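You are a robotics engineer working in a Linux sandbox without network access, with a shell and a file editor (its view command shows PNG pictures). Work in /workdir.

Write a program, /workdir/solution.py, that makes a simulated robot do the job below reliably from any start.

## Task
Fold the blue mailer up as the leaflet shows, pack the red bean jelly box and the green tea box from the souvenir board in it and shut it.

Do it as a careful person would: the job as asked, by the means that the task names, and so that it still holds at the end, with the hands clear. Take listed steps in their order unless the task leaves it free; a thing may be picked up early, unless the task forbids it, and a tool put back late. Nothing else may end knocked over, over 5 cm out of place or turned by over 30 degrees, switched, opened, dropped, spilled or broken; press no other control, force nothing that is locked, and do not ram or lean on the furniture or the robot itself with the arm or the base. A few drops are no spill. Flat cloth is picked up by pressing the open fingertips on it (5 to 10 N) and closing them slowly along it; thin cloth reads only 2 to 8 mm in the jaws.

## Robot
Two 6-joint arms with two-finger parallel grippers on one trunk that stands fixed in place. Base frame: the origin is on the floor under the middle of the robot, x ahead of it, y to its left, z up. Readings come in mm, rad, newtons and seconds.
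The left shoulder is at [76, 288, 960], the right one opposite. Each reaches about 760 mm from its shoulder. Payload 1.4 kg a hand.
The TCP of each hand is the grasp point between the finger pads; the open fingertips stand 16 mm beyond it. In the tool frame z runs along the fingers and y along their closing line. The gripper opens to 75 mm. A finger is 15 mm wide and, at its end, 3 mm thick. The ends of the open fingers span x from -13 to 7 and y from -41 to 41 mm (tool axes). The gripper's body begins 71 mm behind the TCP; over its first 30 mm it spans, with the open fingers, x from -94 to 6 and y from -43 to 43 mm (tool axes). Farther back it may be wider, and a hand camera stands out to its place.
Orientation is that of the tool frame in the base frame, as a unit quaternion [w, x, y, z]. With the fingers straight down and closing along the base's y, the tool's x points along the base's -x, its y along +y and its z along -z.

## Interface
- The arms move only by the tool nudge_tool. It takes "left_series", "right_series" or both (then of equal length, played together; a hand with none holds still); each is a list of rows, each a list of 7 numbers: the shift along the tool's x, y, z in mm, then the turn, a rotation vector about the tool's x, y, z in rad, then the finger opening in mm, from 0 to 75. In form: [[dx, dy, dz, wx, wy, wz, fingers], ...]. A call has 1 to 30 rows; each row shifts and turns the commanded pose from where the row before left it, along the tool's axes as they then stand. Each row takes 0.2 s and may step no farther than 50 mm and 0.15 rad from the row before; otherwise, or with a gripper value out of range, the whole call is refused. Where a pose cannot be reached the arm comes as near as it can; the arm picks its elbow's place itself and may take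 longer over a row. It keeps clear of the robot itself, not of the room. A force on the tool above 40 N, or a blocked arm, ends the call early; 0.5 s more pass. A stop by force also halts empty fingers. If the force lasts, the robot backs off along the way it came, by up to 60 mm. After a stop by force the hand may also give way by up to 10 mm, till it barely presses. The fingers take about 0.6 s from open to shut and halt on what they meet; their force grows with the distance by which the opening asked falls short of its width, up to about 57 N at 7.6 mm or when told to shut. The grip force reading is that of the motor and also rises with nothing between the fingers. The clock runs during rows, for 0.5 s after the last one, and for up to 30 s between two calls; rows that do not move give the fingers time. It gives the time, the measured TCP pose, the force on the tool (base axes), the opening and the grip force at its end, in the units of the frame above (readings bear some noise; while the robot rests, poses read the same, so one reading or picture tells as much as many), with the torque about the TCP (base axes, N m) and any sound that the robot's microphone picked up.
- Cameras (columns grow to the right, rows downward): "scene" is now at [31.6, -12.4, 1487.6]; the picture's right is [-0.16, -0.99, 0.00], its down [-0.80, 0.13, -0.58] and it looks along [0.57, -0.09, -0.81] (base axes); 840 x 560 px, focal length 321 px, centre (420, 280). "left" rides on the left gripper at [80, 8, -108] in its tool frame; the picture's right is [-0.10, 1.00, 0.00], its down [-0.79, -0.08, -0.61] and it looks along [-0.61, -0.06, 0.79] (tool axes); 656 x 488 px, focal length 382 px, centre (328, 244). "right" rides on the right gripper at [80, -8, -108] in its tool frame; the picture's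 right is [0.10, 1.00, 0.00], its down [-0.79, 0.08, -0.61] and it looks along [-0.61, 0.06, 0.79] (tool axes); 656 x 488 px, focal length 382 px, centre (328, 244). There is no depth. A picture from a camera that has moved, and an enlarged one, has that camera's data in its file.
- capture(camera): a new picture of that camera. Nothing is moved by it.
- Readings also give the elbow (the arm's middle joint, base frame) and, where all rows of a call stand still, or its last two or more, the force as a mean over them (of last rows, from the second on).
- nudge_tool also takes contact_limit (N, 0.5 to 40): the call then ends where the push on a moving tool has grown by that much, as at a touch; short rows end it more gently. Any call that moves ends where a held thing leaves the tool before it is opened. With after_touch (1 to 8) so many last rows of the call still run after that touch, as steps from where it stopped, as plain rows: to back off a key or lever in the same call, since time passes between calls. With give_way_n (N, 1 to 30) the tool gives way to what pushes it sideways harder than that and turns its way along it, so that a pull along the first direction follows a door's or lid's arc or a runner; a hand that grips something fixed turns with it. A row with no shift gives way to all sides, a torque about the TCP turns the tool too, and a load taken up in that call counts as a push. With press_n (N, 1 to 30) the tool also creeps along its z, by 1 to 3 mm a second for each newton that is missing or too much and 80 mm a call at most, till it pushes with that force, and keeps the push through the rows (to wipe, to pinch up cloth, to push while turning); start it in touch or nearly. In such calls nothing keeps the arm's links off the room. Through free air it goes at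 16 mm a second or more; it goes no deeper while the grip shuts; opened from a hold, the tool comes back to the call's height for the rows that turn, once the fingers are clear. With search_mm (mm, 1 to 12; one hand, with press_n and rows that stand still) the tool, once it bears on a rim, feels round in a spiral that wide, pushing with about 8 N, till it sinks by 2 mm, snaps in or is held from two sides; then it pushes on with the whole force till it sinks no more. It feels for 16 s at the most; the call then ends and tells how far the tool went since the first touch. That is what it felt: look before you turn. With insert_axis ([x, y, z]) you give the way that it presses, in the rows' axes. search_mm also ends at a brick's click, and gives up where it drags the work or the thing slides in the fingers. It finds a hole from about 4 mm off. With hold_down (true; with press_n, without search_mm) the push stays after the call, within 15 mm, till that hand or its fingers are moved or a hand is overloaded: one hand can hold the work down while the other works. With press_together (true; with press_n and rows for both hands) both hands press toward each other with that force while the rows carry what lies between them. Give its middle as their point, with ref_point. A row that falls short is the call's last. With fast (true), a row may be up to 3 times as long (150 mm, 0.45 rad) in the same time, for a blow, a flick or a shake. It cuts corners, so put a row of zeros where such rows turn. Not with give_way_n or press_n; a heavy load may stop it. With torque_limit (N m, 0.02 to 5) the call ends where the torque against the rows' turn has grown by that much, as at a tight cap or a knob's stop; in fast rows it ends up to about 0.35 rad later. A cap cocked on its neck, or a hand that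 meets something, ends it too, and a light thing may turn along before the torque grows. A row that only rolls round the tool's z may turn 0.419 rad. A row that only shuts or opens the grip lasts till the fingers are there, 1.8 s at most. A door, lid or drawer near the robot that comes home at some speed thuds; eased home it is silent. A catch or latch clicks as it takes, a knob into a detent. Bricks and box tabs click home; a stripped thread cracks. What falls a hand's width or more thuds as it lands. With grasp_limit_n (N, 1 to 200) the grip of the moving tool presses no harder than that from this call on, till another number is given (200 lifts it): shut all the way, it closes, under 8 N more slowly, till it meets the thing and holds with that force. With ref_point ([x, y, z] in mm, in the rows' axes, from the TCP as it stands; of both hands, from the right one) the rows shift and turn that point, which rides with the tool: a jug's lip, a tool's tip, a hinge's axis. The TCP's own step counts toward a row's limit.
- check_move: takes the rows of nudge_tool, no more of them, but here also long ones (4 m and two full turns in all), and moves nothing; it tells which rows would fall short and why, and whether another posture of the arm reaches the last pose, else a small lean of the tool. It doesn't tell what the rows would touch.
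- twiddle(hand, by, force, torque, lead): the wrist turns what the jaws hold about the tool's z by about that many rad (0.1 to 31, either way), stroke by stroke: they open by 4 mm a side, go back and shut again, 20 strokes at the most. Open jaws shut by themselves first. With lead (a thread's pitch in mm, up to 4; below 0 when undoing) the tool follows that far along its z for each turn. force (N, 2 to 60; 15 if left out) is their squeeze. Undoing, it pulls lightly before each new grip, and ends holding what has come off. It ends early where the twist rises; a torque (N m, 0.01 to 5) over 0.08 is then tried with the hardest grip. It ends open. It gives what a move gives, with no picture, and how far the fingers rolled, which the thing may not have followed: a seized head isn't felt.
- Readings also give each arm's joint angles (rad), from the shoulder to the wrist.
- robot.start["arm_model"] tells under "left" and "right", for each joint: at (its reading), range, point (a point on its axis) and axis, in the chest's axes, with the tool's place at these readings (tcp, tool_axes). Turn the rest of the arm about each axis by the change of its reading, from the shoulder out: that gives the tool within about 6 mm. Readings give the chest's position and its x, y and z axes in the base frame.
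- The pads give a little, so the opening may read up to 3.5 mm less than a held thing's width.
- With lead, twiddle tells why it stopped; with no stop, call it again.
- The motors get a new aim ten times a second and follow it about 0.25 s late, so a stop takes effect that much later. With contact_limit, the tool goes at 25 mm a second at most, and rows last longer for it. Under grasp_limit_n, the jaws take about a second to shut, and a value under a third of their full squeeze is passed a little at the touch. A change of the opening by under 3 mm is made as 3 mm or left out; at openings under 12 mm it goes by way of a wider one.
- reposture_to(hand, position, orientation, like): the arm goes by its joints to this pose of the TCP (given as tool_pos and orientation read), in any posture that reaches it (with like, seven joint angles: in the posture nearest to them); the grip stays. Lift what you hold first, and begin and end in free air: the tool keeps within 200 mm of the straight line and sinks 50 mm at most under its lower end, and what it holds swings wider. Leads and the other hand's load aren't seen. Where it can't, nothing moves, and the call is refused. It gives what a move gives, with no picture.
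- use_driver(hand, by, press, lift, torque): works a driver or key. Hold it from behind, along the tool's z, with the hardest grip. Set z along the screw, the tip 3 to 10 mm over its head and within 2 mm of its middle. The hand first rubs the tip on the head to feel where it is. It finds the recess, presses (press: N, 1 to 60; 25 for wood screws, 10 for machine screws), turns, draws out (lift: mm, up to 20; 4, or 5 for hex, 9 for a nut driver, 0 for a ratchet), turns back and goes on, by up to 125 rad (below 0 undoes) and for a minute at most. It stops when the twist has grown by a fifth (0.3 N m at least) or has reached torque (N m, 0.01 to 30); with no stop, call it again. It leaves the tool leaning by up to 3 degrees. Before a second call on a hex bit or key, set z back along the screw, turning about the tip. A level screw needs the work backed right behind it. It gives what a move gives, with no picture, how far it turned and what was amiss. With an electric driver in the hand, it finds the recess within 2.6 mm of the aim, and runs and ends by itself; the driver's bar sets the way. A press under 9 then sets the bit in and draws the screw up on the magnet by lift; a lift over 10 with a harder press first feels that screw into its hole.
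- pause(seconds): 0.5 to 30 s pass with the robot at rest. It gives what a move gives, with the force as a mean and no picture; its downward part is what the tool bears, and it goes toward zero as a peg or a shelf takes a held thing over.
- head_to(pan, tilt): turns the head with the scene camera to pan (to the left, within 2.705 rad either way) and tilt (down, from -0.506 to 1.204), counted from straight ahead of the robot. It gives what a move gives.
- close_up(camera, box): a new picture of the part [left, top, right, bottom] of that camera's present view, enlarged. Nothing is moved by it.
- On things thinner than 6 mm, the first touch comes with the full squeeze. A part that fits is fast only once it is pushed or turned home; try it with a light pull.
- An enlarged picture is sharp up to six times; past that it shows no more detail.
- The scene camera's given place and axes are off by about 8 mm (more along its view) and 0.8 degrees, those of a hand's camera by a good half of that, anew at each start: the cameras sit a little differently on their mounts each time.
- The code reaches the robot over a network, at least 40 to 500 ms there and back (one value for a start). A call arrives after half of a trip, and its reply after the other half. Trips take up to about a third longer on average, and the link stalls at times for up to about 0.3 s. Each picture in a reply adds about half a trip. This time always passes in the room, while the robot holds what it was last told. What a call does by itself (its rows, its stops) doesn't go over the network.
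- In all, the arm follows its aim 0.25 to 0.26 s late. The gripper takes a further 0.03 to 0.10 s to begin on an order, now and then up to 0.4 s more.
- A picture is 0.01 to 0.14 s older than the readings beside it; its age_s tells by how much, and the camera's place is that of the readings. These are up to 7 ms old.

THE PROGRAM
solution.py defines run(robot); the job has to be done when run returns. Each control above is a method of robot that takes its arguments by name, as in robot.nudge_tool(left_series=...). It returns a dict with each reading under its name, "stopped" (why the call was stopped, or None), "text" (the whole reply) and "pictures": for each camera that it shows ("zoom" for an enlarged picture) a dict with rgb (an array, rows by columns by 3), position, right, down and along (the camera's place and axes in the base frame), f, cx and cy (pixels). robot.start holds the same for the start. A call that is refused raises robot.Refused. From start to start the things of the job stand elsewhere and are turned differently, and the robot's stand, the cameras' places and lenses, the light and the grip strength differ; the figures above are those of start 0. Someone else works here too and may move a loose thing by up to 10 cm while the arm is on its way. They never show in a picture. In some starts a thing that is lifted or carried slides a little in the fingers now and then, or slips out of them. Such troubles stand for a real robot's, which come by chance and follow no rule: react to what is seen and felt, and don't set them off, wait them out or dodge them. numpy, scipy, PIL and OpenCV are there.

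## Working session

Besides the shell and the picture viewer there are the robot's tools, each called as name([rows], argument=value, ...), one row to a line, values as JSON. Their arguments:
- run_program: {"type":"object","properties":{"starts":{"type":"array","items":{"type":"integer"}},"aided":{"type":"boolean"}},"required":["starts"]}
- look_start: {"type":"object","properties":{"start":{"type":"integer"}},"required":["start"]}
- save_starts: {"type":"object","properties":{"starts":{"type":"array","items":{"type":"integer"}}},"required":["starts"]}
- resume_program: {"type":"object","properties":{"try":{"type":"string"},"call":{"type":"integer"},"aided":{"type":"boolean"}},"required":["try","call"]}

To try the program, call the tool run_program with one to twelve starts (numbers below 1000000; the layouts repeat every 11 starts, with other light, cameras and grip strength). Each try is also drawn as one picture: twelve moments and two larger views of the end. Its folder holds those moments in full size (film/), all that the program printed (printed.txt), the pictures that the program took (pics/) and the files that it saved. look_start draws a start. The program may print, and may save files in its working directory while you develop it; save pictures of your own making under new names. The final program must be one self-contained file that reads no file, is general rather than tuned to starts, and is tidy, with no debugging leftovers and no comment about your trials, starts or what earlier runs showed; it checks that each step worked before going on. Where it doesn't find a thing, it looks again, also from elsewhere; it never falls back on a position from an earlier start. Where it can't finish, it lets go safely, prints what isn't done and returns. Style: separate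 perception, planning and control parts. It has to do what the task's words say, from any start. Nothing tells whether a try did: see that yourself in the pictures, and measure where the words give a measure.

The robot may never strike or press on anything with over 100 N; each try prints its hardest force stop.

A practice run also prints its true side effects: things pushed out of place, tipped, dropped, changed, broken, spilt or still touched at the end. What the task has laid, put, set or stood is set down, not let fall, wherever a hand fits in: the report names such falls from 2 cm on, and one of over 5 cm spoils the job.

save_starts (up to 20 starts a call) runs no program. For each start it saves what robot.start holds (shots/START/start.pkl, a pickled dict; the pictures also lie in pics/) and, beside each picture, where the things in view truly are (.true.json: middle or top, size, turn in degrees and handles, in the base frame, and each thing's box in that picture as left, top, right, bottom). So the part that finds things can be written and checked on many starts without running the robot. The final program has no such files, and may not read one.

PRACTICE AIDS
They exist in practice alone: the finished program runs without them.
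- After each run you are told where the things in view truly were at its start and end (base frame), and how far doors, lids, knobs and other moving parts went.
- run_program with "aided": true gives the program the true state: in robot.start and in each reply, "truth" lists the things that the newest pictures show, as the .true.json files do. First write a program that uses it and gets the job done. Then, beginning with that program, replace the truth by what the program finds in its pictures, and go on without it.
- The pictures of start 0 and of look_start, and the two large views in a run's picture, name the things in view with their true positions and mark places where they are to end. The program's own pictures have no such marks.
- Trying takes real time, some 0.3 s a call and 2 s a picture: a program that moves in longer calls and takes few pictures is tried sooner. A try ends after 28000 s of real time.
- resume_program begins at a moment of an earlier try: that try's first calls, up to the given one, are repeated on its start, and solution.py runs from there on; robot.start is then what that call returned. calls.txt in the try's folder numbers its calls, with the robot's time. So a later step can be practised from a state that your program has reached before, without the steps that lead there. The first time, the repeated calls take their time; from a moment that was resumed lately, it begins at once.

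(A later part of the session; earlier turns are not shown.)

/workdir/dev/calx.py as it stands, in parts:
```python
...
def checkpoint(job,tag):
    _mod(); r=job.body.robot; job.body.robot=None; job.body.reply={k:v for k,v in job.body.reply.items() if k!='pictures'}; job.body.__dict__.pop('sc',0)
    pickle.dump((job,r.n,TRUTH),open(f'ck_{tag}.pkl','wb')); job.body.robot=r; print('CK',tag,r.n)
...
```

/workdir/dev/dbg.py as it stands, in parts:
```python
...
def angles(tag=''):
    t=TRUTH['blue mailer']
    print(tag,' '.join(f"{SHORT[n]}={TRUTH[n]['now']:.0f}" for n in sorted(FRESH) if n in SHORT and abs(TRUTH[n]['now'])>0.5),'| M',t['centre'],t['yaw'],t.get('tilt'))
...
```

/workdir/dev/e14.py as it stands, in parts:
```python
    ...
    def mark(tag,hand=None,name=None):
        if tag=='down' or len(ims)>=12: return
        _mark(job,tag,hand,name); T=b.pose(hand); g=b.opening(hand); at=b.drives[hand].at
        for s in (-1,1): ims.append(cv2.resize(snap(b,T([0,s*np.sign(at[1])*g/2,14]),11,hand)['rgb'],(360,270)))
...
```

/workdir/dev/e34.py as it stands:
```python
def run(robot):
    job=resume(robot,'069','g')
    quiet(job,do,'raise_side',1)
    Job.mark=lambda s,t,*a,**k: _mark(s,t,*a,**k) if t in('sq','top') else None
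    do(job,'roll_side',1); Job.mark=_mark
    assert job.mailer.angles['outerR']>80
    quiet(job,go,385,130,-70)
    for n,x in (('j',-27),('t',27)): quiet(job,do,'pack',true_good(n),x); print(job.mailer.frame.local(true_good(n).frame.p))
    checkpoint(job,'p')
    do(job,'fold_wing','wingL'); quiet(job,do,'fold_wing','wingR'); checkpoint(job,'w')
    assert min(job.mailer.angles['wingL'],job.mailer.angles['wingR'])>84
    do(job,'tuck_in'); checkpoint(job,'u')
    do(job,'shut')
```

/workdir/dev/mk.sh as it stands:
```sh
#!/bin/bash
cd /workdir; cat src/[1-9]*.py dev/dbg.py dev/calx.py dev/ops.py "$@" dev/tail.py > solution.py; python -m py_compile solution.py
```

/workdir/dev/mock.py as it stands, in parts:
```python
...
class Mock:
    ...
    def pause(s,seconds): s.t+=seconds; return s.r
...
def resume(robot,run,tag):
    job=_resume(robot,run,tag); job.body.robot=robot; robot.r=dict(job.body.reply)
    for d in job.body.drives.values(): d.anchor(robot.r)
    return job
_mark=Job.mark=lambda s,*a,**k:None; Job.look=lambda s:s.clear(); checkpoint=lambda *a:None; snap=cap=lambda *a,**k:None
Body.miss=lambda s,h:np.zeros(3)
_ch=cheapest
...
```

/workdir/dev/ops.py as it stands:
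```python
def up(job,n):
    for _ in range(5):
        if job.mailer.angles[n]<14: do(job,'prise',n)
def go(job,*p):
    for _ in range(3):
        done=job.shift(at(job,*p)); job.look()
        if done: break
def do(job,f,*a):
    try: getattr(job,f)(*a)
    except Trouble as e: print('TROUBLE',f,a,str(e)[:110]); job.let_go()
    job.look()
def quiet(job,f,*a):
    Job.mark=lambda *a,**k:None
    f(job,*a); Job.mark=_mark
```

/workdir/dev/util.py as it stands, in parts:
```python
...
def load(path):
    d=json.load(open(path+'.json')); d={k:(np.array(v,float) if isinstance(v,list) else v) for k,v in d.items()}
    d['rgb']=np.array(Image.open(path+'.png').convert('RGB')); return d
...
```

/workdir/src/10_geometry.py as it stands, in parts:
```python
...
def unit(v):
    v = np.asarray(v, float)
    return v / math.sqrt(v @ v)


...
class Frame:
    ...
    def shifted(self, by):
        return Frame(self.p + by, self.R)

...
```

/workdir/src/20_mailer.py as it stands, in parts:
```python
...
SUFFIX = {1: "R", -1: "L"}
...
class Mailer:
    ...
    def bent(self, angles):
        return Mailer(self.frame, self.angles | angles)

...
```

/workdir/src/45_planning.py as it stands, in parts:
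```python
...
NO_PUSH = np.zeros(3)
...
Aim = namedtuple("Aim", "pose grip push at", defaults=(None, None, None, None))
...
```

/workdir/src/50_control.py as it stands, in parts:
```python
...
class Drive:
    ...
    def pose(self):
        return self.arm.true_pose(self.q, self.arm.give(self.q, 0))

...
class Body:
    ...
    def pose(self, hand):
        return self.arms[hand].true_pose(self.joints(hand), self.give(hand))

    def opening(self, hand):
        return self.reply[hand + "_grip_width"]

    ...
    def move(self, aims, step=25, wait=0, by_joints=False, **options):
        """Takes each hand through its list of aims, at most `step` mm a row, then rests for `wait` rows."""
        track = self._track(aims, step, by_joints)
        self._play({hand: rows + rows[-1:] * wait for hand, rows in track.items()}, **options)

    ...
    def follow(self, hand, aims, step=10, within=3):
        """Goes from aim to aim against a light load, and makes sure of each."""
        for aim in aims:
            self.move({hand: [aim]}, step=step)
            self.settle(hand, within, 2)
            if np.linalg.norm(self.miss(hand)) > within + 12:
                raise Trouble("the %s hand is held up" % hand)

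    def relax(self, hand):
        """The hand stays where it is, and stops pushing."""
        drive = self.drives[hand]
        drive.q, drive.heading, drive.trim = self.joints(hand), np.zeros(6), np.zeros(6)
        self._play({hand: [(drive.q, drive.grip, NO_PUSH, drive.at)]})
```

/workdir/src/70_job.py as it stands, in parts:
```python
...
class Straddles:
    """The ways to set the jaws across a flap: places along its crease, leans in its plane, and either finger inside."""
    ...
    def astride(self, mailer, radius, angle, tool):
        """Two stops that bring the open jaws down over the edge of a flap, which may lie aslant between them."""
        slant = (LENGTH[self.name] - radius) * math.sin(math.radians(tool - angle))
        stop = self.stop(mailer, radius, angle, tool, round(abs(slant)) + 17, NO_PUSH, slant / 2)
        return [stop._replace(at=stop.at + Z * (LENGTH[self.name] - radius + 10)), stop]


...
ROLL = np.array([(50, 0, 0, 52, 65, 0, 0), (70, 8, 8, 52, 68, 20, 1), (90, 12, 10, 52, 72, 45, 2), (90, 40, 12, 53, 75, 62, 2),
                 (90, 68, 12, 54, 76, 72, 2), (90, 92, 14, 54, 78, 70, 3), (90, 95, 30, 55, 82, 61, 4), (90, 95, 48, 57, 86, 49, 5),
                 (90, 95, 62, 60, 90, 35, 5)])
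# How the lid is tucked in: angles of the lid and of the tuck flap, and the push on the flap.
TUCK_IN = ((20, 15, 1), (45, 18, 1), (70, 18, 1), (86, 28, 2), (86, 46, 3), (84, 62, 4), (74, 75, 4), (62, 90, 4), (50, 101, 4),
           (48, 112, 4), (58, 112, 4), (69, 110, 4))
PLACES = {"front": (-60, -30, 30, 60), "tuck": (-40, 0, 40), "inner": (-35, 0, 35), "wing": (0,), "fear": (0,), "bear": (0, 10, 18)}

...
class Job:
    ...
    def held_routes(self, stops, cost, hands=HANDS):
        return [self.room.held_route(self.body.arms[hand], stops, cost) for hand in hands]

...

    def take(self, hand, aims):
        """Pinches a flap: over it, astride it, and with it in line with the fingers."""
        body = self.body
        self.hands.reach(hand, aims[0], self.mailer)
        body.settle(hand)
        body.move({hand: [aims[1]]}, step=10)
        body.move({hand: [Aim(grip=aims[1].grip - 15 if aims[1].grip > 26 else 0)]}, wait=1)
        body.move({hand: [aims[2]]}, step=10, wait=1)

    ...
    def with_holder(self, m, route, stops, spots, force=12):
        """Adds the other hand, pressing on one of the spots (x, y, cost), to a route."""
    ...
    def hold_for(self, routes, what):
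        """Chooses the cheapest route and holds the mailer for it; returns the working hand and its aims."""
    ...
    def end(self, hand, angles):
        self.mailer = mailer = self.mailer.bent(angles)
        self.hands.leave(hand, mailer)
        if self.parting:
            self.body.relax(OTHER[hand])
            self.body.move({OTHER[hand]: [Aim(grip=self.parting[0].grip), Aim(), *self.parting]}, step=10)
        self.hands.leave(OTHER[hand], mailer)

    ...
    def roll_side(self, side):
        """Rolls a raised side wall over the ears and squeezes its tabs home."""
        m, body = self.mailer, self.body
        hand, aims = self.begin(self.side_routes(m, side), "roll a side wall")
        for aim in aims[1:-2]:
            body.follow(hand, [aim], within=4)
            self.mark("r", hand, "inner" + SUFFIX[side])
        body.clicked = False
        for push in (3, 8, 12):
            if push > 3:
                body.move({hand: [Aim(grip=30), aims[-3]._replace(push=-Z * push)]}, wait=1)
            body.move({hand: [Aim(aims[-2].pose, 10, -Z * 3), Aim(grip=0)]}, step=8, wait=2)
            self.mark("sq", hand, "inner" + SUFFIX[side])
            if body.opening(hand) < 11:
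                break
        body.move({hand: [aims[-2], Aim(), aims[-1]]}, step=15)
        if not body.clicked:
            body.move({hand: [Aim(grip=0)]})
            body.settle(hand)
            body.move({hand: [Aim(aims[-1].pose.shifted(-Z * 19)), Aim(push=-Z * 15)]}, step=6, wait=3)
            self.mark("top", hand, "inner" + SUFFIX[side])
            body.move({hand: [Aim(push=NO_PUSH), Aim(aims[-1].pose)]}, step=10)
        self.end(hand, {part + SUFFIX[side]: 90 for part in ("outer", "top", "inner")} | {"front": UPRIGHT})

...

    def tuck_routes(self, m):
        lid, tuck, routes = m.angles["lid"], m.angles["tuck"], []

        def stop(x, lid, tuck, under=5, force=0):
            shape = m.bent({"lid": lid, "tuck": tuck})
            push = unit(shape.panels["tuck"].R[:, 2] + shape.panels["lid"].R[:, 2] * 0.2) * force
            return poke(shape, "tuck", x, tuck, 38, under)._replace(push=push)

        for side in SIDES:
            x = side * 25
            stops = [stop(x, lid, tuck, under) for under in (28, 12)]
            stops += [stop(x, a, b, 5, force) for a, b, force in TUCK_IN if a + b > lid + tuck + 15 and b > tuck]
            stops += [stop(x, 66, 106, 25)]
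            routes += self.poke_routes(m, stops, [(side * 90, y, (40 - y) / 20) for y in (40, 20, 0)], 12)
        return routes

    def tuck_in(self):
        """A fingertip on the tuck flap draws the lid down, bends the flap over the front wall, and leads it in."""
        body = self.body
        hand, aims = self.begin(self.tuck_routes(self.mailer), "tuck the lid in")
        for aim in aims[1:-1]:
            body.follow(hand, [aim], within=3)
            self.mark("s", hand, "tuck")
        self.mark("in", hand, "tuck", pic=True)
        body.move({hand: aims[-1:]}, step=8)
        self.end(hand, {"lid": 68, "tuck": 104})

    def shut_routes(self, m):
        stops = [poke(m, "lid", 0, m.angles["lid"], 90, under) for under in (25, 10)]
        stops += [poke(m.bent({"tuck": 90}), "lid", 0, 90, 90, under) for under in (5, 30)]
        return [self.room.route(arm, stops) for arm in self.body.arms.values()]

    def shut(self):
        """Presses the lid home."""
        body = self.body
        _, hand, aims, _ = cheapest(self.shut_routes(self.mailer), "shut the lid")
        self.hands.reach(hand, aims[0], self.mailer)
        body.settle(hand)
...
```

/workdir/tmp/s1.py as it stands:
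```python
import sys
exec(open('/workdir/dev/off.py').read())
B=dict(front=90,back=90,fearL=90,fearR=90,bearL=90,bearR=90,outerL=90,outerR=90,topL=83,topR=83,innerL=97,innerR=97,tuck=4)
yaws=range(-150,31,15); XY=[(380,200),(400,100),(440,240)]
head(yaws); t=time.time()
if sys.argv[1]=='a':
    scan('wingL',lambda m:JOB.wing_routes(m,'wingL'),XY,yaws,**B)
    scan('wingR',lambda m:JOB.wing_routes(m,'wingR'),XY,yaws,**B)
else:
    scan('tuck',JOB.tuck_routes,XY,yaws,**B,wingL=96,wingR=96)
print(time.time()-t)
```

resume_program(try="069_start10", call=352, aided=true)

```text
start 10: the program ran to its end; ended at 1367 s after 287 calls; force stops 0; side effects: none; picture: runs/074_start10/film.png
truly, at the start (base frame, mm): blue mailer middle [426.0, 267.0, 747.0], turned -61.0 degrees; red bean jelly box middle [577.0, -98.0, 762.0], turned 8.0 degrees; blue mailer inside top [430.0, 269.0, 748.0], turned -61.0 degrees; green tea box middle [564.0, -5.0, 761.0], turned 8.0 degrees; blue mailer front wall middle [349.0, 224.0, 747.0], turned to 0.0 degrees (shut 90.0, open 0.0); blue mailer left front ear middle [294.0, 325.0, 747.0], turned to -0.0 degrees (shut 90.0, open 0.0); blue mailer left outer wall middle [365.0, 377.0, 747.0], turned to -0.0 degrees (shut 90.0, open 0.0); blue mailer right front ear middle [406.0, 124.0, 747.0], turned to -0.0 degrees (shut 90.0, open 0.0); blue mailer left wall top middle [347.0, 409.0, 747.0], turned to 0.0 degrees (shut 90.0, open 0.0); blue mailer left inner wall middle [330.0, 439.0, 747.0], turned to 0.0 degrees (shut 90.0, open 0.0); blue mailer right outer wall middle [488.0, 157.0, 747.0], turned to -0.0 degrees (shut 90.0, open 0.0); blue mailer back wall middle [504.0, 311.0, 747.0], turned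 to -0.0 degrees (shut 90.0, open 0.0); blue mailer left back ear middle [447.0, 411.0, 747.0], turned to 0.0 degrees (shut 90.0, open 0.0); blue mailer right wall top middle [505.0, 126.0, 747.0], turned to 0.0 degrees (shut 90.0, open 0.0); blue mailer right back ear middle [559.0, 210.0, 747.0], turned to 0.0 degrees (shut 90.0, open 0.0); blue mailer right inner wall middle [523.0, 95.0, 747.0], turned to 0.0 degrees (shut 90.0, open 0.0)
truly, at the end (base frame, mm): blue mailer middle [315.0, 92.0, 747.0], turned -63.0 degrees; red bean jelly box middle [312.0, 119.0, 759.0], turned 25.0 degrees; blue mailer inside top [319.0, 94.0, 748.0], turned -63.0 degrees; green tea box middle [332.0, 76.0, 758.0], turned 26.0 degrees; blue mailer left lid wing middle [304.0, 174.0, 865.0], turned to 99.8 degrees (shut 90.0, open 0.0); blue mailer left wall top middle [274.0, 172.0, 812.0], turned to 83.5 degrees (shut 90.0, open 0.0); blue mailer left back ear middle [301.0, 186.0, 778.0], turned to 89.5 degrees (shut 90.0, open 0.0); blue mailer left outer wall middle [272.0, 175.0, 780.0], turned to 89.6 degrees (shut 90.0, open 0.0); blue mailer left inner wall middle [276.0, 169.0, 781.0], turned to 95.8 degrees (shut 90.0, open 0.0); blue mailer tuck flap middle [341.0, 105.0, 945.0], turned to 31.3 degrees (shut 90.0, open 0.0); blue mailer left front ear middle [245.0, 158.0, 779.0], turned to 89.5 degrees (shut 90.0, open 0.0); blue mailer lid middle [360.0, 115.0, 867.0], turned to 3.5 degrees (shut 90.0, open 0.0); blue mailer back wall middle [365.0, 118.0, 780.0], turned to 91.2 degrees (shut 90.0, open 0.0)
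truly, parts that move: blue mailer front wall turns from 90 (shut) to 0 (open) degrees: 0 at the start, 0 to 91.1 on the way, 88.7 at the end; blue mailer left front ear turns from 90 (shut) to 0 (open) degrees: -0 at the start, -0 to 89.5 on the way, 89.5 at the end; blue mailer left outer wall turns from 90 (shut) to 0 (open) degrees: -0 at the start, -0 to 90.4 on the way, 89.6 at the end; blue mailer right front ear turns from 90 (shut) to 0 (open) degrees: -0 at the start, -0 to 100.2 on the way, 89.2 at the end; blue mailer left wall top turns from 90 (shut) to 0 (open) degrees: 0 at the start, 0 to 83.5 on the way, 83.5 at the end; blue mailer left inner wall turns from 90 (shut) to 0 (open) degrees: 0 at the start, 0 to 97.9 on the way, 95.8 at the end; blue mailer right outer wall turns from 90 (shut) to 0 (open) degrees: -0 at the start, -0 to 90.4 on the way, 50.2 at the end; blue mailer back wall turns from 90 (shut) to 0 (open) degrees: -0 at the start, -0 to 91.2 on the way, 91.2 at the end
LOOK  back=88 bearR=87 fearR=89 front=88 innerL=98 outerL=90 outerR=50 topL=81 tuck=6 x=378 y=241 yaw=-89
sq [[90.3  6.5 16.5] g8/56] bearR=90 innerL=96 innerR=111 outerR=90 topL=83 topR=69
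top [[91.2  3.5 67.9] g0/39] innerR=106 topR=70
LOOK  back=88 fearR=90 front=88 innerL=96 innerR=106 outerL=90 topL=84 topR=70 tuck=6 x=378 y=242 yaw=-88
LOOK  back=88 front=88 innerL=96 outerL=90 topL=84 tuck=6 x=386 y=132 yaw=-70
LOOK  back=88 front=88 innerL=96 outerL=90 topL=84 tuck=6 x=386 y=133 yaw=-69
[-25.    2.5   2.5]
LOOK  back=88 front=88 innerL=96 outerL=90 topL=84 tuck=6 x=386 y=133 yaw=-69
[27.9  3.5  3. ]
CK p 474
drift [389.7 134.3 745.5]  x=391
s [[-125.4   73.6  116. ] g0/41] innerR=105
s [[-126.    52.5  114.3] g0/41] back=90 lid=2 tilt=2 wingL=10
s [[-122.7   38.2  113. ] g0/40] wingL=21
s [[-113.2   27.5  114.3] g0/41] front=90 wingL=39
s [[-97.6  15.9 113.1] g0/41] wingL=66
s [[-76.6  13.8 119.4] g0/41] front=88 lid=0 tilt=0 wingL=100
s [[-58.5  21.6 121.3] g0/41] lid=-2 wingL=126
s [[-46.4  32.8 118.5] g0/41] innerR=103 lid=-4 topR=71 wingL=144
s [[-37.5  48.2 117.5] g0/40] wingL=168
LOOK  back=89 front=88 innerL=96 outerL=90 topL=84 tuck=6 wingL=100 x=391 y=128 yaw=-67
LOOK  back=88 front=88 innerL=96 lid=-2 outerL=90 topL=84 tuck=6 wingL=100 x=392 y=129 yaw=-67
CK w 561
drift [390.5 126.9 745.5]  bearR=87 fearR=88 innerR=62 outerR=49 topR=57 wingR=99
s [[ 26.7  77.2 212.5] g0/40] 
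s [[ 27.8  11.8 204. ] g0/39] bearR=93 fearR=94 innerR=74 lid=13 outerR=51 topR=46 tuck=35 wingR=102
s [[ 26.  -49.  165.8] g0/39] bearR=99 fearR=100 innerR=69 lid=-0 topR=51 tuck=32 wingR=99
s [[ 25.  -80.6 108.2] g0/39] 
s [[ 24.6 -85.2  62.7] g0/39] 
s [[ 25.5 -80.6  51.5] g0/39] 
s [[ 24.6 -74.2  47.7] g0/39] 
s [[ 25.8 -70.3  68.1] g0/39] 
s [[ 26.2 -59.7  87.8] g0/40] 
s [[ 25.7 -46.6 105.8] g0/40] 
s [[ 26.7 -37.4 105.5] g0/40] 
s [[ 26.4 -42.3  88.3] g0/39] 
s [[ 26.2 -46.9  68. ] g0/40] 
in [[ 26.2 -46.9  68. ] g0/40] 
LOOK  back=89 front=88 innerL=96 outerL=90 topL=84 tuck=32 wingL=100 x=392 y=129 yaw=-67
CK u 625
home [[  1.9 -11.6  86.6] g0/39] back=91 bearL=90 fearR=94 innerR=79 lid=14 x=331 y=100 yaw=-64
LOOK  back=91 bearL=90 fearL=90 innerL=96 lid=4 outerL=90 topL=84 tuck=31 wingL=100 x=315 y=92 yaw=-63
```

```bash
cd /workdir && python - <<'EOF'
s=open('src/70_job.py').read()
old=s[s.index("        for push in (3, 8, 12):"):s.index("        self.end(hand, {part + SUFFIX[side]: 90")]
new='''        low = aims[-2].pose.shifted(-Z * 7)
        for attempt in range(3):
            if attempt:
                body.relax(hand)
                body.move({hand: [Aim(grip=30), aims[-3]._replace(push=-Z * 4 * attempt)]}, wait=1, grasp_limit_n=200)
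            body.move({hand: [Aim(low, 10, -Z * 4), Aim(grip=0)]}, step=8, wait=2)
            self.mark("sq", hand, "inner" + SUFFIX[side])
            if not body.clicked and body.opening(hand) < 11:
                body.move({hand: [Aim(), Aim(), Aim(push=-Z * 20)]}, wait=5, grasp_limit_n=7)
                self.mark("top", hand, "inner" + SUFFIX[side])
            if body.clicked:
                break
        body.relax(hand)
        body.move({hand: [Aim(grip=30), aims[-2], aims[-1]]}, step=15, grasp_limit_n=200)
'''
s=s.replace(old,new)
s=s.replace("(90, 95, 48, 57, 86, 49, 5)","(90, 95, 48, 56, 86, 49, 5)").replace("(90, 95, 62, 60, 90, 35, 5)","(90, 95, 62, 57, 90, 35, 5)")
s=s.replace("((20, 15, 1), (45, 18, 1), (70, 18, 1), (86, 28, 2)","((20, 20, 1), (45, 25, 1), (70, 25, 1), (86, 30, 2)")
open('src/70_job.py','w').write(s)
s=open('dev/e34.py').read()
s=s.replace("assert job.mailer.angles['outerR']>80","assert job.body.clicked").replace("do(job,'fold_wing','wingL')","quiet(job,do,'fold_wing','wingL')").replace("('sq','top')","('sq','top','r')")
open('dev/e34.py','w').write(s)
EOF
sed -i 's/^Body.miss=/Body.clicked=property(lambda s:True,lambda s,v:None); Body.miss=/' dev/mock.py
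python dev/mock.py dev/e34.py 10 && dev/mk.sh dev/e34.py
```

```text
start 10 [raise a side wall: r1] [roll a side wall: r2] [move the mailer: l7] [pack the red bean jelly box: r2] [286.2 102.3   5.5]
[pack the green tea box: l9] [194.7 119.6   6. ]
[fold the flap wingL: l2] [fold the flap wingR: r2] [tuck the lid in: l-0] [shut the lid: l0] ok 150 calls 356s cpu 12
```

resume_program(try="069_start10", call=352, aided=true)

```text
start 10: the program ran to its end; ended at 1370 s after 285 calls; force stops 0; side effects: none; picture: runs/075_start10/film.png
truly, at the start (base frame, mm): blue mailer middle [426.0, 267.0, 747.0], turned -61.0 degrees; red bean jelly box middle [577.0, -98.0, 762.0], turned 8.0 degrees; blue mailer inside top [430.0, 269.0, 748.0], turned -61.0 degrees; green tea box middle [564.0, -5.0, 761.0], turned 8.0 degrees; blue mailer front wall middle [349.0, 224.0, 747.0], turned to 0.0 degrees (shut 90.0, open 0.0); blue mailer left front ear middle [294.0, 325.0, 747.0], turned to -0.0 degrees (shut 90.0, open 0.0); blue mailer left outer wall middle [365.0, 377.0, 747.0], turned to -0.0 degrees (shut 90.0, open 0.0); blue mailer right front ear middle [406.0, 124.0, 747.0], turned to -0.0 degrees (shut 90.0, open 0.0); blue mailer left wall top middle [347.0, 409.0, 747.0], turned to 0.0 degrees (shut 90.0, open 0.0); blue mailer left inner wall middle [330.0, 439.0, 747.0], turned to 0.0 degrees (shut 90.0, open 0.0); blue mailer right outer wall middle [488.0, 157.0, 747.0], turned to -0.0 degrees (shut 90.0, open 0.0); blue mailer back wall middle [504.0, 311.0, 747.0], turned to -0.0 degrees (shut 90.0, open 0.0); blue mailer left back ear middle [447.0, 411.0, 747.0], turned to 0.0 degrees (shut 90.0, open 0.0); blue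 mailer right wall top middle [505.0, 126.0, 747.0], turned to 0.0 degrees (shut 90.0, open 0.0); blue mailer right back ear middle [559.0, 210.0, 747.0], turned to 0.0 degrees (shut 90.0, open 0.0); blue mailer right inner wall middle [523.0, 95.0, 747.0], turned to 0.0 degrees (shut 90.0, open 0.0)
truly, at the end (base frame, mm): blue mailer middle [392.0, 140.0, 747.0], turned -67.0 degrees; red bean jelly box middle [383.0, 161.0, 759.0], turned 20.0 degrees; green tea box middle [411.0, 120.0, 758.0], turned 24.0 degrees; blue mailer left wall top middle [358.0, 223.0, 812.0], turned to 89.8 degrees (shut 90.0, open 0.0); blue mailer left lid wing middle [359.0, 211.0, 823.0], turned to 99.6 degrees (shut 90.0, open 0.0); blue mailer left outer wall middle [356.0, 226.0, 780.0], turned to 89.6 degrees (shut 90.0, open 0.0); blue mailer left inner wall middle [359.0, 220.0, 780.0], turned to 89.6 degrees (shut 90.0, open 0.0); blue mailer tuck flap middle [335.0, 116.0, 885.0], turned to 9.7 degrees (shut 90.0, open 0.0); blue mailer lid middle [401.0, 144.0, 843.0], turned to 55.0 degrees (shut 90.0, open 0.0); blue mailer back wall middle [444.0, 162.0, 780.0], turned to 91.1 degrees (shut 90.0, open 0.0); blue mailer front wall middle [340.0, 118.0, 779.0], turned to 90.2 degrees (shut 90.0, open 0.0)
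truly, parts that move: blue mailer front wall turns from 90 (shut) to 0 (open) degrees: 0 at the start, 0 to 91.2 on the way, 90.2 at the end; blue mailer left front ear turns from 90 (shut) to 0 (open) degrees: -0 at the start, -0 to -0 on the way, -0 at the end; blue mailer left outer wall turns from 90 (shut) to 0 (open) degrees: -0 at the start, -0 to 90.4 on the way, 89.6 at the end; blue mailer right front ear turns from 90 (shut) to 0 (open) degrees: -0 at the start, -0 to 90 on the way, 89.5 at the end; blue mailer left wall top turns from 90 (shut) to 0 (open) degrees: 0 at the start, 0 to 89.8 on the way, 89.8 at the end; blue mailer left inner wall turns from 90 (shut) to 0 (open) degrees: 0 at the start, 0 to 97.9 on the way, 89.6 at the end; blue mailer right outer wall turns from 90 (shut) to 0 (open) degrees: -0 at the start, -0 to 90.4 on the way, 89.7 at the end; blue mailer back wall turns from 90 (shut) to 0 (open) degrees: -0 at the start, -0 to 91.2 on the way, 91.1 at the end
LOOK  back=88 bearR=87 fearR=89 front=88 innerL=98 outerL=90 outerR=50 topL=81 tuck=6 x=374 y=242 yaw=-88
r [[182.4   8.4  95.6] g2/0] bearL=90 innerL=96 topL=83
r [[132.    6.2 119.7] g20/0] bearR=88 innerR=2 outerR=77 topR=2
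r [[ 97.5   6.3 117.8] g45/0] bearR=90 innerR=10 outerR=90 topR=12
r [[79.2  6.  99. ] g62/0] innerR=14 topR=39
r [[67.8  6.7 72.8] g72/0] topR=68
r [[70.8  6.8 48.3] g69/1] outerR=87 topR=95
r [[72.3  6.3 32.4] g61/0] innerR=30 topR=98
r [[77.6  5.  20.2] g49/1] innerR=48 outerR=89 topL=84
r [[79.1  4.  16.4] g35/1] innerR=58
sq [[88.3  7.  15.5] g9/38] innerL=91 innerR=106 topL=88 topR=74 x=376 y=244
top [[89.   3.8 11.1] g9/38] 
sq [[88.4  2.9  6.2] g8/56] innerR=101 topR=79
  SOUND 420 ['heard:click, click']
top [[89.8 -0.1  1.1] g9/10] 
LOOK  back=89 fearR=90 front=89 innerL=90 innerR=99 outerL=90 topL=90 topR=80 tuck=6 x=376 y=244 yaw=-88
LOOK  back=89 front=90 innerL=90 outerL=90 topL=90 tuck=6 x=384 y=130 yaw=-70
LOOK  back=89 front=90 innerL=90 outerL=90 topL=90 tuck=6 x=388 y=136 yaw=-66
[-22.3  -3.2   2.5]
LOOK  back=89 front=90 innerL=90 outerL=90 topL=90 tuck=6 x=388 y=136 yaw=-66
[27.3  4.4  3. ]
CK p 483
LOOK  back=89 front=89 innerL=90 outerL=90 topL=90 tuck=6 wingL=100 x=389 y=136 yaw=-67
LOOK  back=89 front=89 innerL=90 outerL=90 topL=90 tuck=6 wingL=100 x=391 y=138 yaw=-66
CK w 559
drift [390.2 136.5 745.5]  outerR=90 wingR=98
s [[ 28.   69.7 212.8] g0/39] 
s [[ 27.6   0.6 200.4] g0/38] back=91 lid=19 tuck=17
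s [[ 28.  -53.5 160.6] g0/38] lid=45 tuck=20
s [[ 27.3 -84.7 102.8] g0/38] lid=71
s [[ 25.9 -90.   59.1] g0/39] lid=87 tuck=24
s [[ 24.9 -84.5  50.3] g0/38] front=91 tuck=40
s [[ 25.3 -79.6  46.8] g0/38] tuck=49
s [[ 25.  -70.7  65. ] g0/38] tuck=25 x=393 y=141
s [[ 29.5 -55.9  86.8] g0/39] lid=80 tuck=19
s [[ 26.1 -47.  102.8] g0/38] lid=72
s [[ 26.9 -38.2 103.4] g0/39] 
s [[ 26.5 -42.5  86.5] g0/38] lid=80
s [[ 27.3 -44.3  71.5] g0/38] lid=88 tuck=8
in [[ 27.3 -44.3  71.5] g0/38] 
LOOK  back=91 front=90 innerL=90 lid=55 outerL=90 topL=90 tuck=16 wingL=100 x=393 y=141 yaw=-67
CK u 622
home [[ -3.1 -30.   67.4] g0/39] lid=88 tuck=7
LOOK  back=91 front=90 innerL=90 lid=55 outerL=90 topL=90 tuck=10 wingL=100 x=392 y=140 yaw=-67
```

```bash
cd /workdir && sed -n '/^ *41[0-9]\b/p;/^ *42[0-3]\b/p' runs/075_start10/calls.txt | head -20; python - <<'EOF'
s=open('src/70_job.py').read()
a=s.index('    def tuck_routes('); b=s.index('    def shut_routes(')
s=s[:a]+'''    def tuck_routes(self, m):
        lid, tuck, routes = m.angles["lid"], m.angles["tuck"], []
        for side, turned in ((side, turned) for side in SIDES for turned in (55, 40)):
            ways = Straddles("tuck", (side * 10, side * 30), range(-45, 46, 15))

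            def stop(lid, tuck, tool, grip=0, force=0, under=2.5):
                shape = m.bent({"lid": lid, "tuck": tuck})
                push = unit(shape.panels["tuck"].R[:, 2] + shape.panels["lid"].R[:, 2] * 0.2) * force
                return ways.stop(shape, 38, tuck, tool - lid, grip, push, -(grip / 2 + 1) * (grip > 0), under * (grip > 0))

            stops = ways.astride(m, 38, tuck, tuck)
            stops += [stop(a, b, a + b) for a, b in np.linspace((lid, tuck), (turned - 95, 95), 4)]
            stops += [stop(turned - 95 + 3 * k, 95 + k, turned, 4 + 6 * k, 2) for k in (1, 2, 3, 4)]
            stops += [stop(a, b, 40, 28, 3) for a, b in TUCK_IN]
            stops += [stops[-1]._replace(at=stops[-1].at + Z * 25, push=NO_PUSH)]
            routes += [self.with_holder(m, route, stops, [(side * 90, y, abs(y) / 20) for y in (20, 0, -20)], 13)
                       for route in self.held_routes(stops, ways.cost / 4 + (55 - turned) / 10)]
        return routes

    def tuck_in(self):
        """The jaws bend the tuck flap and open; one fingertip then leads the flap down behind the front wall."""
        body = self.body
        hand, aims = self.hold_for(self.tuck_routes(self.mailer), "tuck the lid in")
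        self.take(hand, aims)
        self.mark("taken", hand, "tuck")
        body.move({hand: aims[3:6]}, step=15)
        self.mark("bent", hand, "tuck")
        body.move({hand: aims[6:10]}, step=6)
        self.mark("open", hand, "tuck")
        for aim in aims[10:-1]:
            body.follow(hand, [aim], within=3)
            self.mark("s", hand, "tuck")
        self.mark("in", hand, "tuck", pic=True)
        body.move({hand: aims[-1:]}, step=8)
        self.end(hand, {"lid": 68, "tuck": 104})

'''+s[b:]
a=s.index('# How the lid is tucked in'); b=s.index('PLACES = {')
s=s[:a]+'''TUCK_IN = ((-10, 104), (18, 108), (45, 112), (58, 112), (70, 110))       # angles of the lid and of its tuck flap
'''+s[b:]
open('src/70_job.py','w').write(s)
EOF
cat > dev/e35.py <<'EOF'
def run(robot):
    job=resume(robot,'075','w')
    do(job,'tuck_in'); checkpoint(job,'u')
    assert job.mailer.angles['tuck']>90
    do(job,'shut')
    job.body.pause(20); job.look()
EOF
python dev/mock.py dev/e35.py 10 && dev/mk.sh dev/e35.py; export OMP_NUM_THREADS=1; (python tmp/s1.py b > tmp/b.txt 2>&1 &)
```

```text
410 933.7 s nudge_tool
411 934.1 s capture
412 936.2 s nudge_tool
413 936.6 s capture
414 940.1 s nudge_tool
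415 940.5 s capture
416 942.3 s nudge_tool
417 943.9 s nudge_tool
418 946.0 s nudge_tool
419 946.5 s capture
420 949.9 s nudge_tool
421 950.3 s capture
422 952.0 s nudge_tool
423 954.6 s nudge_tool
start 10 [tuck the lid in: l1] [shut the lid: l0] ok 27 calls 93s cpu 3
```

resume_program(try="075_start10", call=559, aided=true)

```text
start 10: the program ran to its end; ended at 1323 s after 46 calls; force stops 0; side effects: none; picture: runs/076_start10/film.png
truly, at the start (base frame, mm): blue mailer middle [426.0, 267.0, 747.0], turned -61.0 degrees; red bean jelly box middle [577.0, -98.0, 762.0], turned 8.0 degrees; blue mailer inside top [430.0, 269.0, 748.0], turned -61.0 degrees; green tea box middle [564.0, -5.0, 761.0], turned 8.0 degrees; blue mailer front wall middle [349.0, 224.0, 747.0], turned to 0.0 degrees (shut 90.0, open 0.0); blue mailer left front ear middle [294.0, 325.0, 747.0], turned to -0.0 degrees (shut 90.0, open 0.0); blue mailer left outer wall middle [365.0, 377.0, 747.0], turned to -0.0 degrees (shut 90.0, open 0.0); blue mailer right front ear middle [406.0, 124.0, 747.0], turned to -0.0 degrees (shut 90.0, open 0.0); blue mailer left wall top middle [347.0, 409.0, 747.0], turned to 0.0 degrees (shut 90.0, open 0.0); blue mailer left inner wall middle [330.0, 439.0, 747.0], turned to 0.0 degrees (shut 90.0, open 0.0); blue mailer right outer wall middle [488.0, 157.0, 747.0], turned to -0.0 degrees (shut 90.0, open 0.0); blue mailer back wall middle [504.0, 311.0, 747.0], turned to -0.0 degrees (shut 90.0, open 0.0); blue mailer left back ear middle [447.0, 411.0, 747.0], turned to 0.0 degrees (shut 90.0, open 0.0); blue mailer right wall top middle [505.0, 126.0, 747.0], turned to 0.0 degrees (shut 90.0, open 0.0);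 blue mailer right back ear middle [559.0, 210.0, 747.0], turned to 0.0 degrees (shut 90.0, open 0.0); blue mailer right inner wall middle [523.0, 95.0, 747.0], turned to 0.0 degrees (shut 90.0, open 0.0)
truly, at the end (base frame, mm): blue mailer middle [391.0, 138.0, 747.0], turned -66.0 degrees; red bean jelly box middle [380.0, 160.0, 759.0], turned 22.0 degrees; blue mailer inside top [395.0, 139.0, 748.0], turned -66.0 degrees; green tea box middle [411.0, 120.0, 758.0], turned 27.0 degrees; blue mailer left lid wing middle [359.0, 209.0, 834.0], turned to 99.6 degrees (shut 90.0, open 0.0); blue mailer left wall top middle [354.0, 220.0, 812.0], turned to 89.7 degrees (shut 90.0, open 0.0); blue mailer left outer wall middle [353.0, 223.0, 780.0], turned to 89.6 degrees (shut 90.0, open 0.0); blue mailer left inner wall middle [356.0, 216.0, 780.0], turned to 89.6 degrees (shut 90.0, open 0.0); blue mailer tuck flap middle [352.0, 120.0, 910.0], turned to -1.2 degrees (shut 90.0, open 0.0); blue mailer lid middle [406.0, 144.0, 851.0], turned to 44.1 degrees (shut 90.0, open 0.0); blue mailer back wall middle [442.0, 160.0, 780.0], turned to 91.1 degrees (shut 90.0, open 0.0); blue mailer front wall middle [339.0, 114.0, 779.0], turned to 89.5 degrees (shut 90.0, open 0.0)
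truly, parts that move: blue mailer front wall turns from 90 (shut) to 0 (open) degrees: 0 at the start, 0 to 90.9 on the way, 89.5 at the end; blue mailer left front ear turns from 90 (shut) to 0 (open) degrees: -0 at the start, -0 to -0 on the way, -0 at the end; blue mailer left outer wall turns from 90 (shut) to 0 (open) degrees: -0 at the start, -0 to 90.4 on the way, 89.6 at the end; blue mailer right front ear turns from 90 (shut) to 0 (open) degrees: -0 at the start, -0 to 90 on the way, 89.6 at the end; blue mailer left wall top turns from 90 (shut) to 0 (open) degrees: 0 at the start, 0 to 89.8 on the way, 89.7 at the end; blue mailer left inner wall turns from 90 (shut) to 0 (open) degrees: 0 at the start, 0 to 97.9 on the way, 89.6 at the end; blue mailer right outer wall turns from 90 (shut) to 0 (open) degrees: -0 at the start, -0 to 90.4 on the way, 89.7 at the end; blue mailer back wall turns from 90 (shut) to 0 (open) degrees: -0 at the start, -0 to 91.2 on the way, 91.1 at the end
drift [389.7 136.3 745.5]  back=89 front=89 innerL=90 innerR=99 outerR=90 topL=90 topR=80 tuck=6 wingL=100 wingR=98 x=392 y=137 yaw=-66
taken [[ 34.6  56.7 213.2] g2/56] tuck=4
bent [[ 34.6  97.  177.8] g2/56] back=84 bearR=90 lid=-29 tuck=90
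open [[ 35.   64.2 162.4] g28/1] back=91 fearR=90 lid=-4 tuck=54
s [[ 35.1  25.7 165.2] g28/1] lid=11 tuck=46
s [[ 35.8 -20.8 144.7] g28/2] lid=36 tuck=31
s [[ 34.2 -52.1 100.8] g28/1] lid=68 outerL=90 tuck=-0
s [[ 34.  -57.6  80.1] g28/1] lid=80 tuck=-12
s [[ 34.3 -60.   59.6] g28/1] lid=91 tuck=-23
in [[ 34.3 -60.   59.6] g28/1] 
LOOK  back=91 front=90 innerL=90 lid=44 outerL=90 topL=90 wingL=100 x=391 y=138 yaw=-66
CK u 605
EXC AssertionError() [('run', 1664)]
```

```bash
cd /workdir && cat tmp/b.txt
```

```text
                -150-135-120-105-90 -75 -60 -45 -30 -15 0   15  30  
tuck   380,200  l0  l3  l5  l7   .   .  l0  l0  l0  l1  l17  .   .  
tuck   400,100  l2  r3   .  l2   .  l4  l1  l0  l4   .   .  r4  r2  
tuck   440,240  l0  l1  l3   .  l3  l1  l1  l0  l0  l10 l9   .   .  
25.199013233184814
```

```bash
cd /workdir && grep -h -E "^(turned|press|pinch|[0-9]+ N)" runs/0[4-6]*/printed.txt | cut -c1-100 | tail -24; python - <<'EOF'
import pickle
L=pickle.load(open('/workdir/runs/075_start10/log.pkl','rb'))
for d,r in L:
    if 930<r['time_s']<953: print(r['time_s'],r['right_grip_width'],r['right_grasp_force'],r['stopped'],[k for k in r if not k.startswith(('left','right','chest','head','time','stopped'))])
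EOF
```

```text
pinch [[-30.4 -92.2  33.4] g2/56] front=38 innerR=24 y=272
turned [[-30.4 -23.4  42.3] g2/56] front=128
press [[-29.8 -15.8  35.8] g3/10] front=135
pressed [[-67.6   9.8   3.8] g0/38] back=83 lid=3 wingL=6 x=365 y=173 yaw=-9
pressed [[58.5 -4.  44.5] g0/42] back=145 bearL=-17 bearR=-17 innerR=24 lid=7
pinch [[ 66.1 -94.4  33.1] g2/56] front=38 innerR=24 y=230
turned [[ 65.5 -30.1  47.1] g2/56] back=63 front=116 y=232
8 N 134 [[ 65.7 -17.8  38.1] g4/10] front=130
10 N 139 [[ 66.2 -15.3  34.8] g6/8] front=134
13 N 142 [[ 65.4 -13.1  33.1] g6/11] fearL=-2 fearR=-2 front=136
16 N 145 [[ 65.3 -11.5  31.4] g6/12] fearL=-4 fearR=-4
18 N 147 [[ 65.8 -10.8  29.5] g7/10] fearL=-7 fearR=-7 front=140
18 N 147 [[ 65.1 -11.   29.1] g7/11] 
18 N 148 [[ 65.2 -10.6  28.9] g7/10] fearL=-9 fearR=-9
17 N 148 [[ 65.2 -10.4  29.1] g7/12] 
16 N 148 [[ 65.2 -10.4  29.1] g7/11] 
press [[ 65.2 -10.4  29.1] g7/11] 
8 N 141 [[58.7  0.5 46.9] g0/39] back=143 bearL=-13 bearR=-13 fearR=-1 lid=3
10 N 143 [[58.6 -0.3 44.4] g0/40] back=145 bearL=-19 bearR=-19
13 N 147 [[58.3 -3.1 41.4] g0/40] back=147 bearL=-25 bearR=-25
13 N 148 [[57.8 -3.9 40. ] g0/39] bearL=-29 bearR=-29
13 N 148 [[58.1 -3.8 39.5] g0/39] back=149 bearL=-31 bearR=-31
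11 N 148 [[57.9 -4.2 39.6] g0/40] 
10 N 148 [[58.5 -4.4 39.8] g0/39] bearL=-33 bearR=-33
930.4 49.1 0.4 None []
931.5 49.1 0.6 None []
933.7 35.3 0.6 None []
936.2 8.6 38.5 None []
940.1 8.6 38.5 None []
942.3 8.6 38.3 None []
943.9 35.1 0.0 None []
946.0 8.4 56.2 None []
949.9 9.2 10.1 None ['heard']
952.0 9.2 10.0 None []
```

```bash
cd /workdir && python - <<'EOF'
import pickle,glob
n=0
for f in sorted(glob.glob('/workdir/runs/0[67]*/log.pkl')):
    L=pickle.load(open(f,'rb'))
    for h in ('left','right'):
        w=[r[h+'_grip_width'] for d,r in L]; F=[r[h+'_grasp_force'] for d,r in L]; T=[r['time_s'] for d,r in L]
        for i in range(2,len(L)-1):
            if w[i]>1.2 and F[i]>25 and (F[i-1]<15 or w[i-1]<1):
                j=i
                while j<len(L)-1 and w[j+1]>1.2 and F[j+1]>25: j+=1
                print(f[14:17],h[0],f"{w[i-2]:.0f}>{w[i-1]:.0f}>{w[i]:.0f} dt{T[i]-T[i-1]:.1f} F{F[i]:.0f}..{F[j]:.0f}",end=' | '); n+=1
                if n%4==0: print()
EOF
```

```text
060 l 26>26>2 dt2.2 F56..56 | 064 l 24>24>2 dt1.6 F56..56 | 064 l 20>20>2 dt1.6 F56..56 | 065 l 17>17>2 dt1.5 F56..56 | 
066 l 24>24>2 dt1.5 F55..56 | 066 l 21>3>2 dt4.6 F56..56 | 066 l 23>23>2 dt2.0 F56..56 | 066 l 39>24>2 dt2.0 F56..56 | 
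066 r 41>26>2 dt2.2 F56..56 | 067 l 34>20>2 dt1.9 F56..56 | 067 l 20>20>2 dt1.6 F56..56 | 067 l 17>17>2 dt1.7 F55..56 | 
068 l 25>10>8 dt2.6 F40..40 | 068 r 22>22>2 dt1.6 F57..56 | 069 l 24>24>3 dt1.3 F56..56 | 069 l 20>20>2 dt1.6 F56..56 | 
069 l 17>17>2 dt1.6 F56..56 | 069 l 12>12>8 dt2.5 F55..55 | 069 r 24>24>2 dt1.6 F56..56 | 069 r 21>21>2 dt1.6 F56..56 | 
070 l 18>18>2 dt1.5 F56..56 | 070 r 40>25>18 dt2.4 F54..52 | 072 l 25>25>3 dt1.5 F56..56 | 072 l 18>17>2 dt2.6 F37..37 | 
072 l 20>20>2 dt1.5 F56..56 | 072 l 17>17>2 dt1.6 F56..56 | 072 l 35>10>8 dt2.2 F56..56 | 072 l 17>17>2 dt1.6 F56..56 | 
072 l 17>17>2 dt1.6 F56..56 | 072 r 23>23>2 dt1.5 F56..56 | 072 r 20>20>2 dt1.5 F56..56 | 072 r 35>35>8 dt2.7 F55..55 | 
074 l 18>18>2 dt1.6 F56..56 | 074 l 17>17>2 dt1.5 F56..56 | 074 l 18>18>2 dt1.5 F56..56 | 074 r 48>35>8 dt1.9 F56..56 | 
074 r 19>19>2 dt1.9 F56..56 | 075 l 18>18>2 dt1.5 F56..56 | 075 l 17>17>2 dt1.5 F56..56 | 075 l 19>19>2 dt1.5 F56..55 | 
075 r 49>35>9 dt2.5 F38..38 | 075 r 9>35>8 dt2.1 F56..56 | 075 r 19>19>2 dt1.4 F56..56 | 076 l 16>16>2 dt1.5 F56..56 | 
```

```bash
cd /workdir && python - <<'EOF'
s=open('src/70_job.py').read()
s=s.replace("for turned in (55, 40)):","for turned in (55, 45)):")
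a=s.index("            stops += [stop(a, b, a + b) for a, b in np.linspace((lid, tuck), (turned - 95"); b=s.index("            stops += [stops[-1]._replace(at=stops[-1].at + Z * 25")
s=s[:a]+'''            stops += [stop(a, b, a + b) for a, b in np.linspace((lid, tuck), (-8, turned + 8), 4)]
            stops += [stop(turned + lag - b, b, turned, 22 * math.sin(math.radians(lag)) + 2, 3, 1)
                      for lag, b in np.linspace((0, turned + 8), (60, 100), 4)[1:]]
            stops += [stop(turned - 38, 103, turned, 30, 3)] + [stop(a, b, 40, 30, 3) for a, b in TUCK_IN]
'''+s[b:]
s=s.replace("TUCK_IN = ((-10, 104), (18, 108), (45","TUCK_IN = ((28, 108), (45")
s=s.replace("-(grip / 2 + 1) * (grip > 0), under * (grip > 0))","-grip / 2, under * (grip > 0))")
s=s.replace('''        self.take(hand, aims)
        self.mark("taken", hand, "tuck")''','''        self.take(hand, aims, 9)
        self.mark("taken", hand, "tuck")''')
s=s.replace('''        body.move({hand: aims[6:10]}, step=6)
''','''        body.move({hand: [aim._replace(grip=0) for aim in aims[6:9]]}, step=6)
        self.mark("pried", hand, "tuck")
        body.move({hand: aims[9:10]}, step=6, grasp_limit_n=200)
''')
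s=s.replace('''    def take(self, hand, aims):''','''    def take(self, hand, aims, squeeze=200):''')
s=s.replace('''        body.move({hand: [aims[1]]}, step=10)
        body.move({hand: [Aim(grip=aims[1].grip - 15''','''        body.move({hand: [aims[1]]}, step=10, grasp_limit_n=squeeze)
        body.move({hand: [Aim(grip=aims[1].grip - 15''')
open('src/70_job.py','w').write(s)
EOF
python dev/mock.py dev/e35.py 10 && dev/mk.sh dev/e35.py
```

```text
start 10 [tuck the lid in: l1] [shut the lid: l0] ok 27 calls 93s cpu 3
```

resume_program(try="075_start10", call=559, aided=true)

```text
start 10: the program ran to its end; ended at 1323 s after 45 calls; force stops 0; side effects: none; picture: runs/077_start10/film.png
truly, at the start (base frame, mm): blue mailer middle [426.0, 267.0, 747.0], turned -61.0 degrees; red bean jelly box middle [577.0, -98.0, 762.0], turned 8.0 degrees; blue mailer inside top [430.0, 269.0, 748.0], turned -61.0 degrees; green tea box middle [564.0, -5.0, 761.0], turned 8.0 degrees; blue mailer front wall middle [349.0, 224.0, 747.0], turned to 0.0 degrees (shut 90.0, open 0.0); blue mailer left front ear middle [294.0, 325.0, 747.0], turned to -0.0 degrees (shut 90.0, open 0.0); blue mailer left outer wall middle [365.0, 377.0, 747.0], turned to -0.0 degrees (shut 90.0, open 0.0); blue mailer right front ear middle [406.0, 124.0, 747.0], turned to -0.0 degrees (shut 90.0, open 0.0); blue mailer left wall top middle [347.0, 409.0, 747.0], turned to 0.0 degrees (shut 90.0, open 0.0); blue mailer left inner wall middle [330.0, 439.0, 747.0], turned to 0.0 degrees (shut 90.0, open 0.0); blue mailer right outer wall middle [488.0, 157.0, 747.0], turned to -0.0 degrees (shut 90.0, open 0.0); blue mailer back wall middle [504.0, 311.0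, 747.0], turned to -0.0 degrees (shut 90.0, open 0.0); blue mailer left back ear middle [447.0, 411.0, 747.0], turned to 0.0 degrees (shut 90.0, open 0.0); blue mailer right wall top middle [505.0, 126.0, 747.0], turned to 0.0 degrees (shut 90.0, open 0.0); blue mailer right back ear middle [559.0, 210.0, 747.0], turned to 0.0 degrees (shut 90.0, open 0.0); blue mailer right inner wall middle [523.0, 95.0, 747.0], turned to 0.0 degrees (shut 90.0, open 0.0)
truly, at the end (base frame, mm): blue mailer middle [396.0, 142.0, 747.0], turned -69.0 degrees; red bean jelly box middle [386.0, 165.0, 759.0], turned 19.0 degrees; blue mailer inside top [400.0, 144.0, 748.0], turned -69.0 degrees; green tea box middle [415.0, 123.0, 758.0], turned 24.0 degrees; blue mailer left lid wing middle [387.0, 222.0, 859.0], turned to 99.6 degrees (shut 90.0, open 0.0); blue mailer left wall top middle [364.0, 226.0, 812.0], turned to 89.8 degrees (shut 90.0, open 0.0); blue mailer left outer wall middle [363.0, 230.0, 780.0], turned to 89.6 degrees (shut 90.0, open 0.0); blue mailer left inner wall middle [365.0, 223.0, 780.0], turned to 89.6 degrees (shut 90.0, open 0.0); blue mailer tuck flap middle [396.0, 142.0, 922.0], turned to 66.4 degrees (shut 90.0, open 0.0); blue mailer lid middle [436.0, 157.0, 865.0], turned to 14.7 degrees (shut 90.0, open 0.0); blue mailer back wall middle [449.0, 162.0, 780.0], turned to 90.0 degrees (shut 90.0, open 0.0); blue mailer front wall middle [343.0, 122.0, 779.0], turned to 89.4 degrees (shut 90.0, open 0.0)
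truly, parts that move: blue mailer front wall turns from 90 (shut) to 0 (open) degrees: 0 at the start, 0 to 89.4 on the way, 89.4 at the end; blue mailer left front ear turns from 90 (shut) to 0 (open) degrees: -0 at the start, -0 to -0 on the way, -0 at the end; blue mailer left outer wall turns from 90 (shut) to 0 (open) degrees: -0 at the start, -0 to 89.6 on the way, 89.6 at the end; blue mailer right front ear turns from 90 (shut) to 0 (open) degrees: -0 at the start, -0 to 90 on the way, 90 at the end; blue mailer left wall top turns from 90 (shut) to 0 (open) degrees: 0 at the start, 0 to 89.8 on the way, 89.8 at the end; blue mailer left inner wall turns from 90 (shut) to 0 (open) degrees: 0 at the start, 0 to 89.6 on the way, 89.6 at the end; blue mailer right outer wall turns from 90 (shut) to 0 (open) degrees: -0 at the start, -0 to 90.4 on the way, 89.6 at the end; blue mailer back wall turns from 90 (shut) to 0 (open) degrees: -0 at the start, -0 to 91.2 on the way, 90 at the end
drift [393.1 136.8 745.5]  back=89 front=89 innerL=90 innerR=99 outerR=90 topL=90 topR=80 tuck=6 wingL=100 wingR=98 x=392 y=137 yaw=-66
taken [[ 36.2  57.4 214.2] g3/6] bearR=90
bent [[ 35.7  37.5 200.8] g4/10] fearR=90 lid=-3 tuck=55
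pried [[ 35.9  -0.3 186.7] g4/13] lid=11
open [[ 36.3  -9.2 161.8] g30/2] tuck=77
s [[ 35.  -33.  129.3] g30/2] back=91 lid=27 tuck=110
s [[ 33.5 -51.3  98.8] g30/0] lid=37 outerL=90 tuck=114
s [[ 39.4 -57.6  80.7] g30/0] lid=17 tuck=66
s [[ 38.4 -59.9  60.6] g30/0] 
in [[ 38.4 -59.9  60.6] g30/0] 
LOOK  back=90 front=89 innerL=90 lid=15 outerL=90 topL=90 tuck=66 wingL=100 x=396 y=142 yaw=-69
CK u 604
EXC AssertionError() [('run', 1667)]
```

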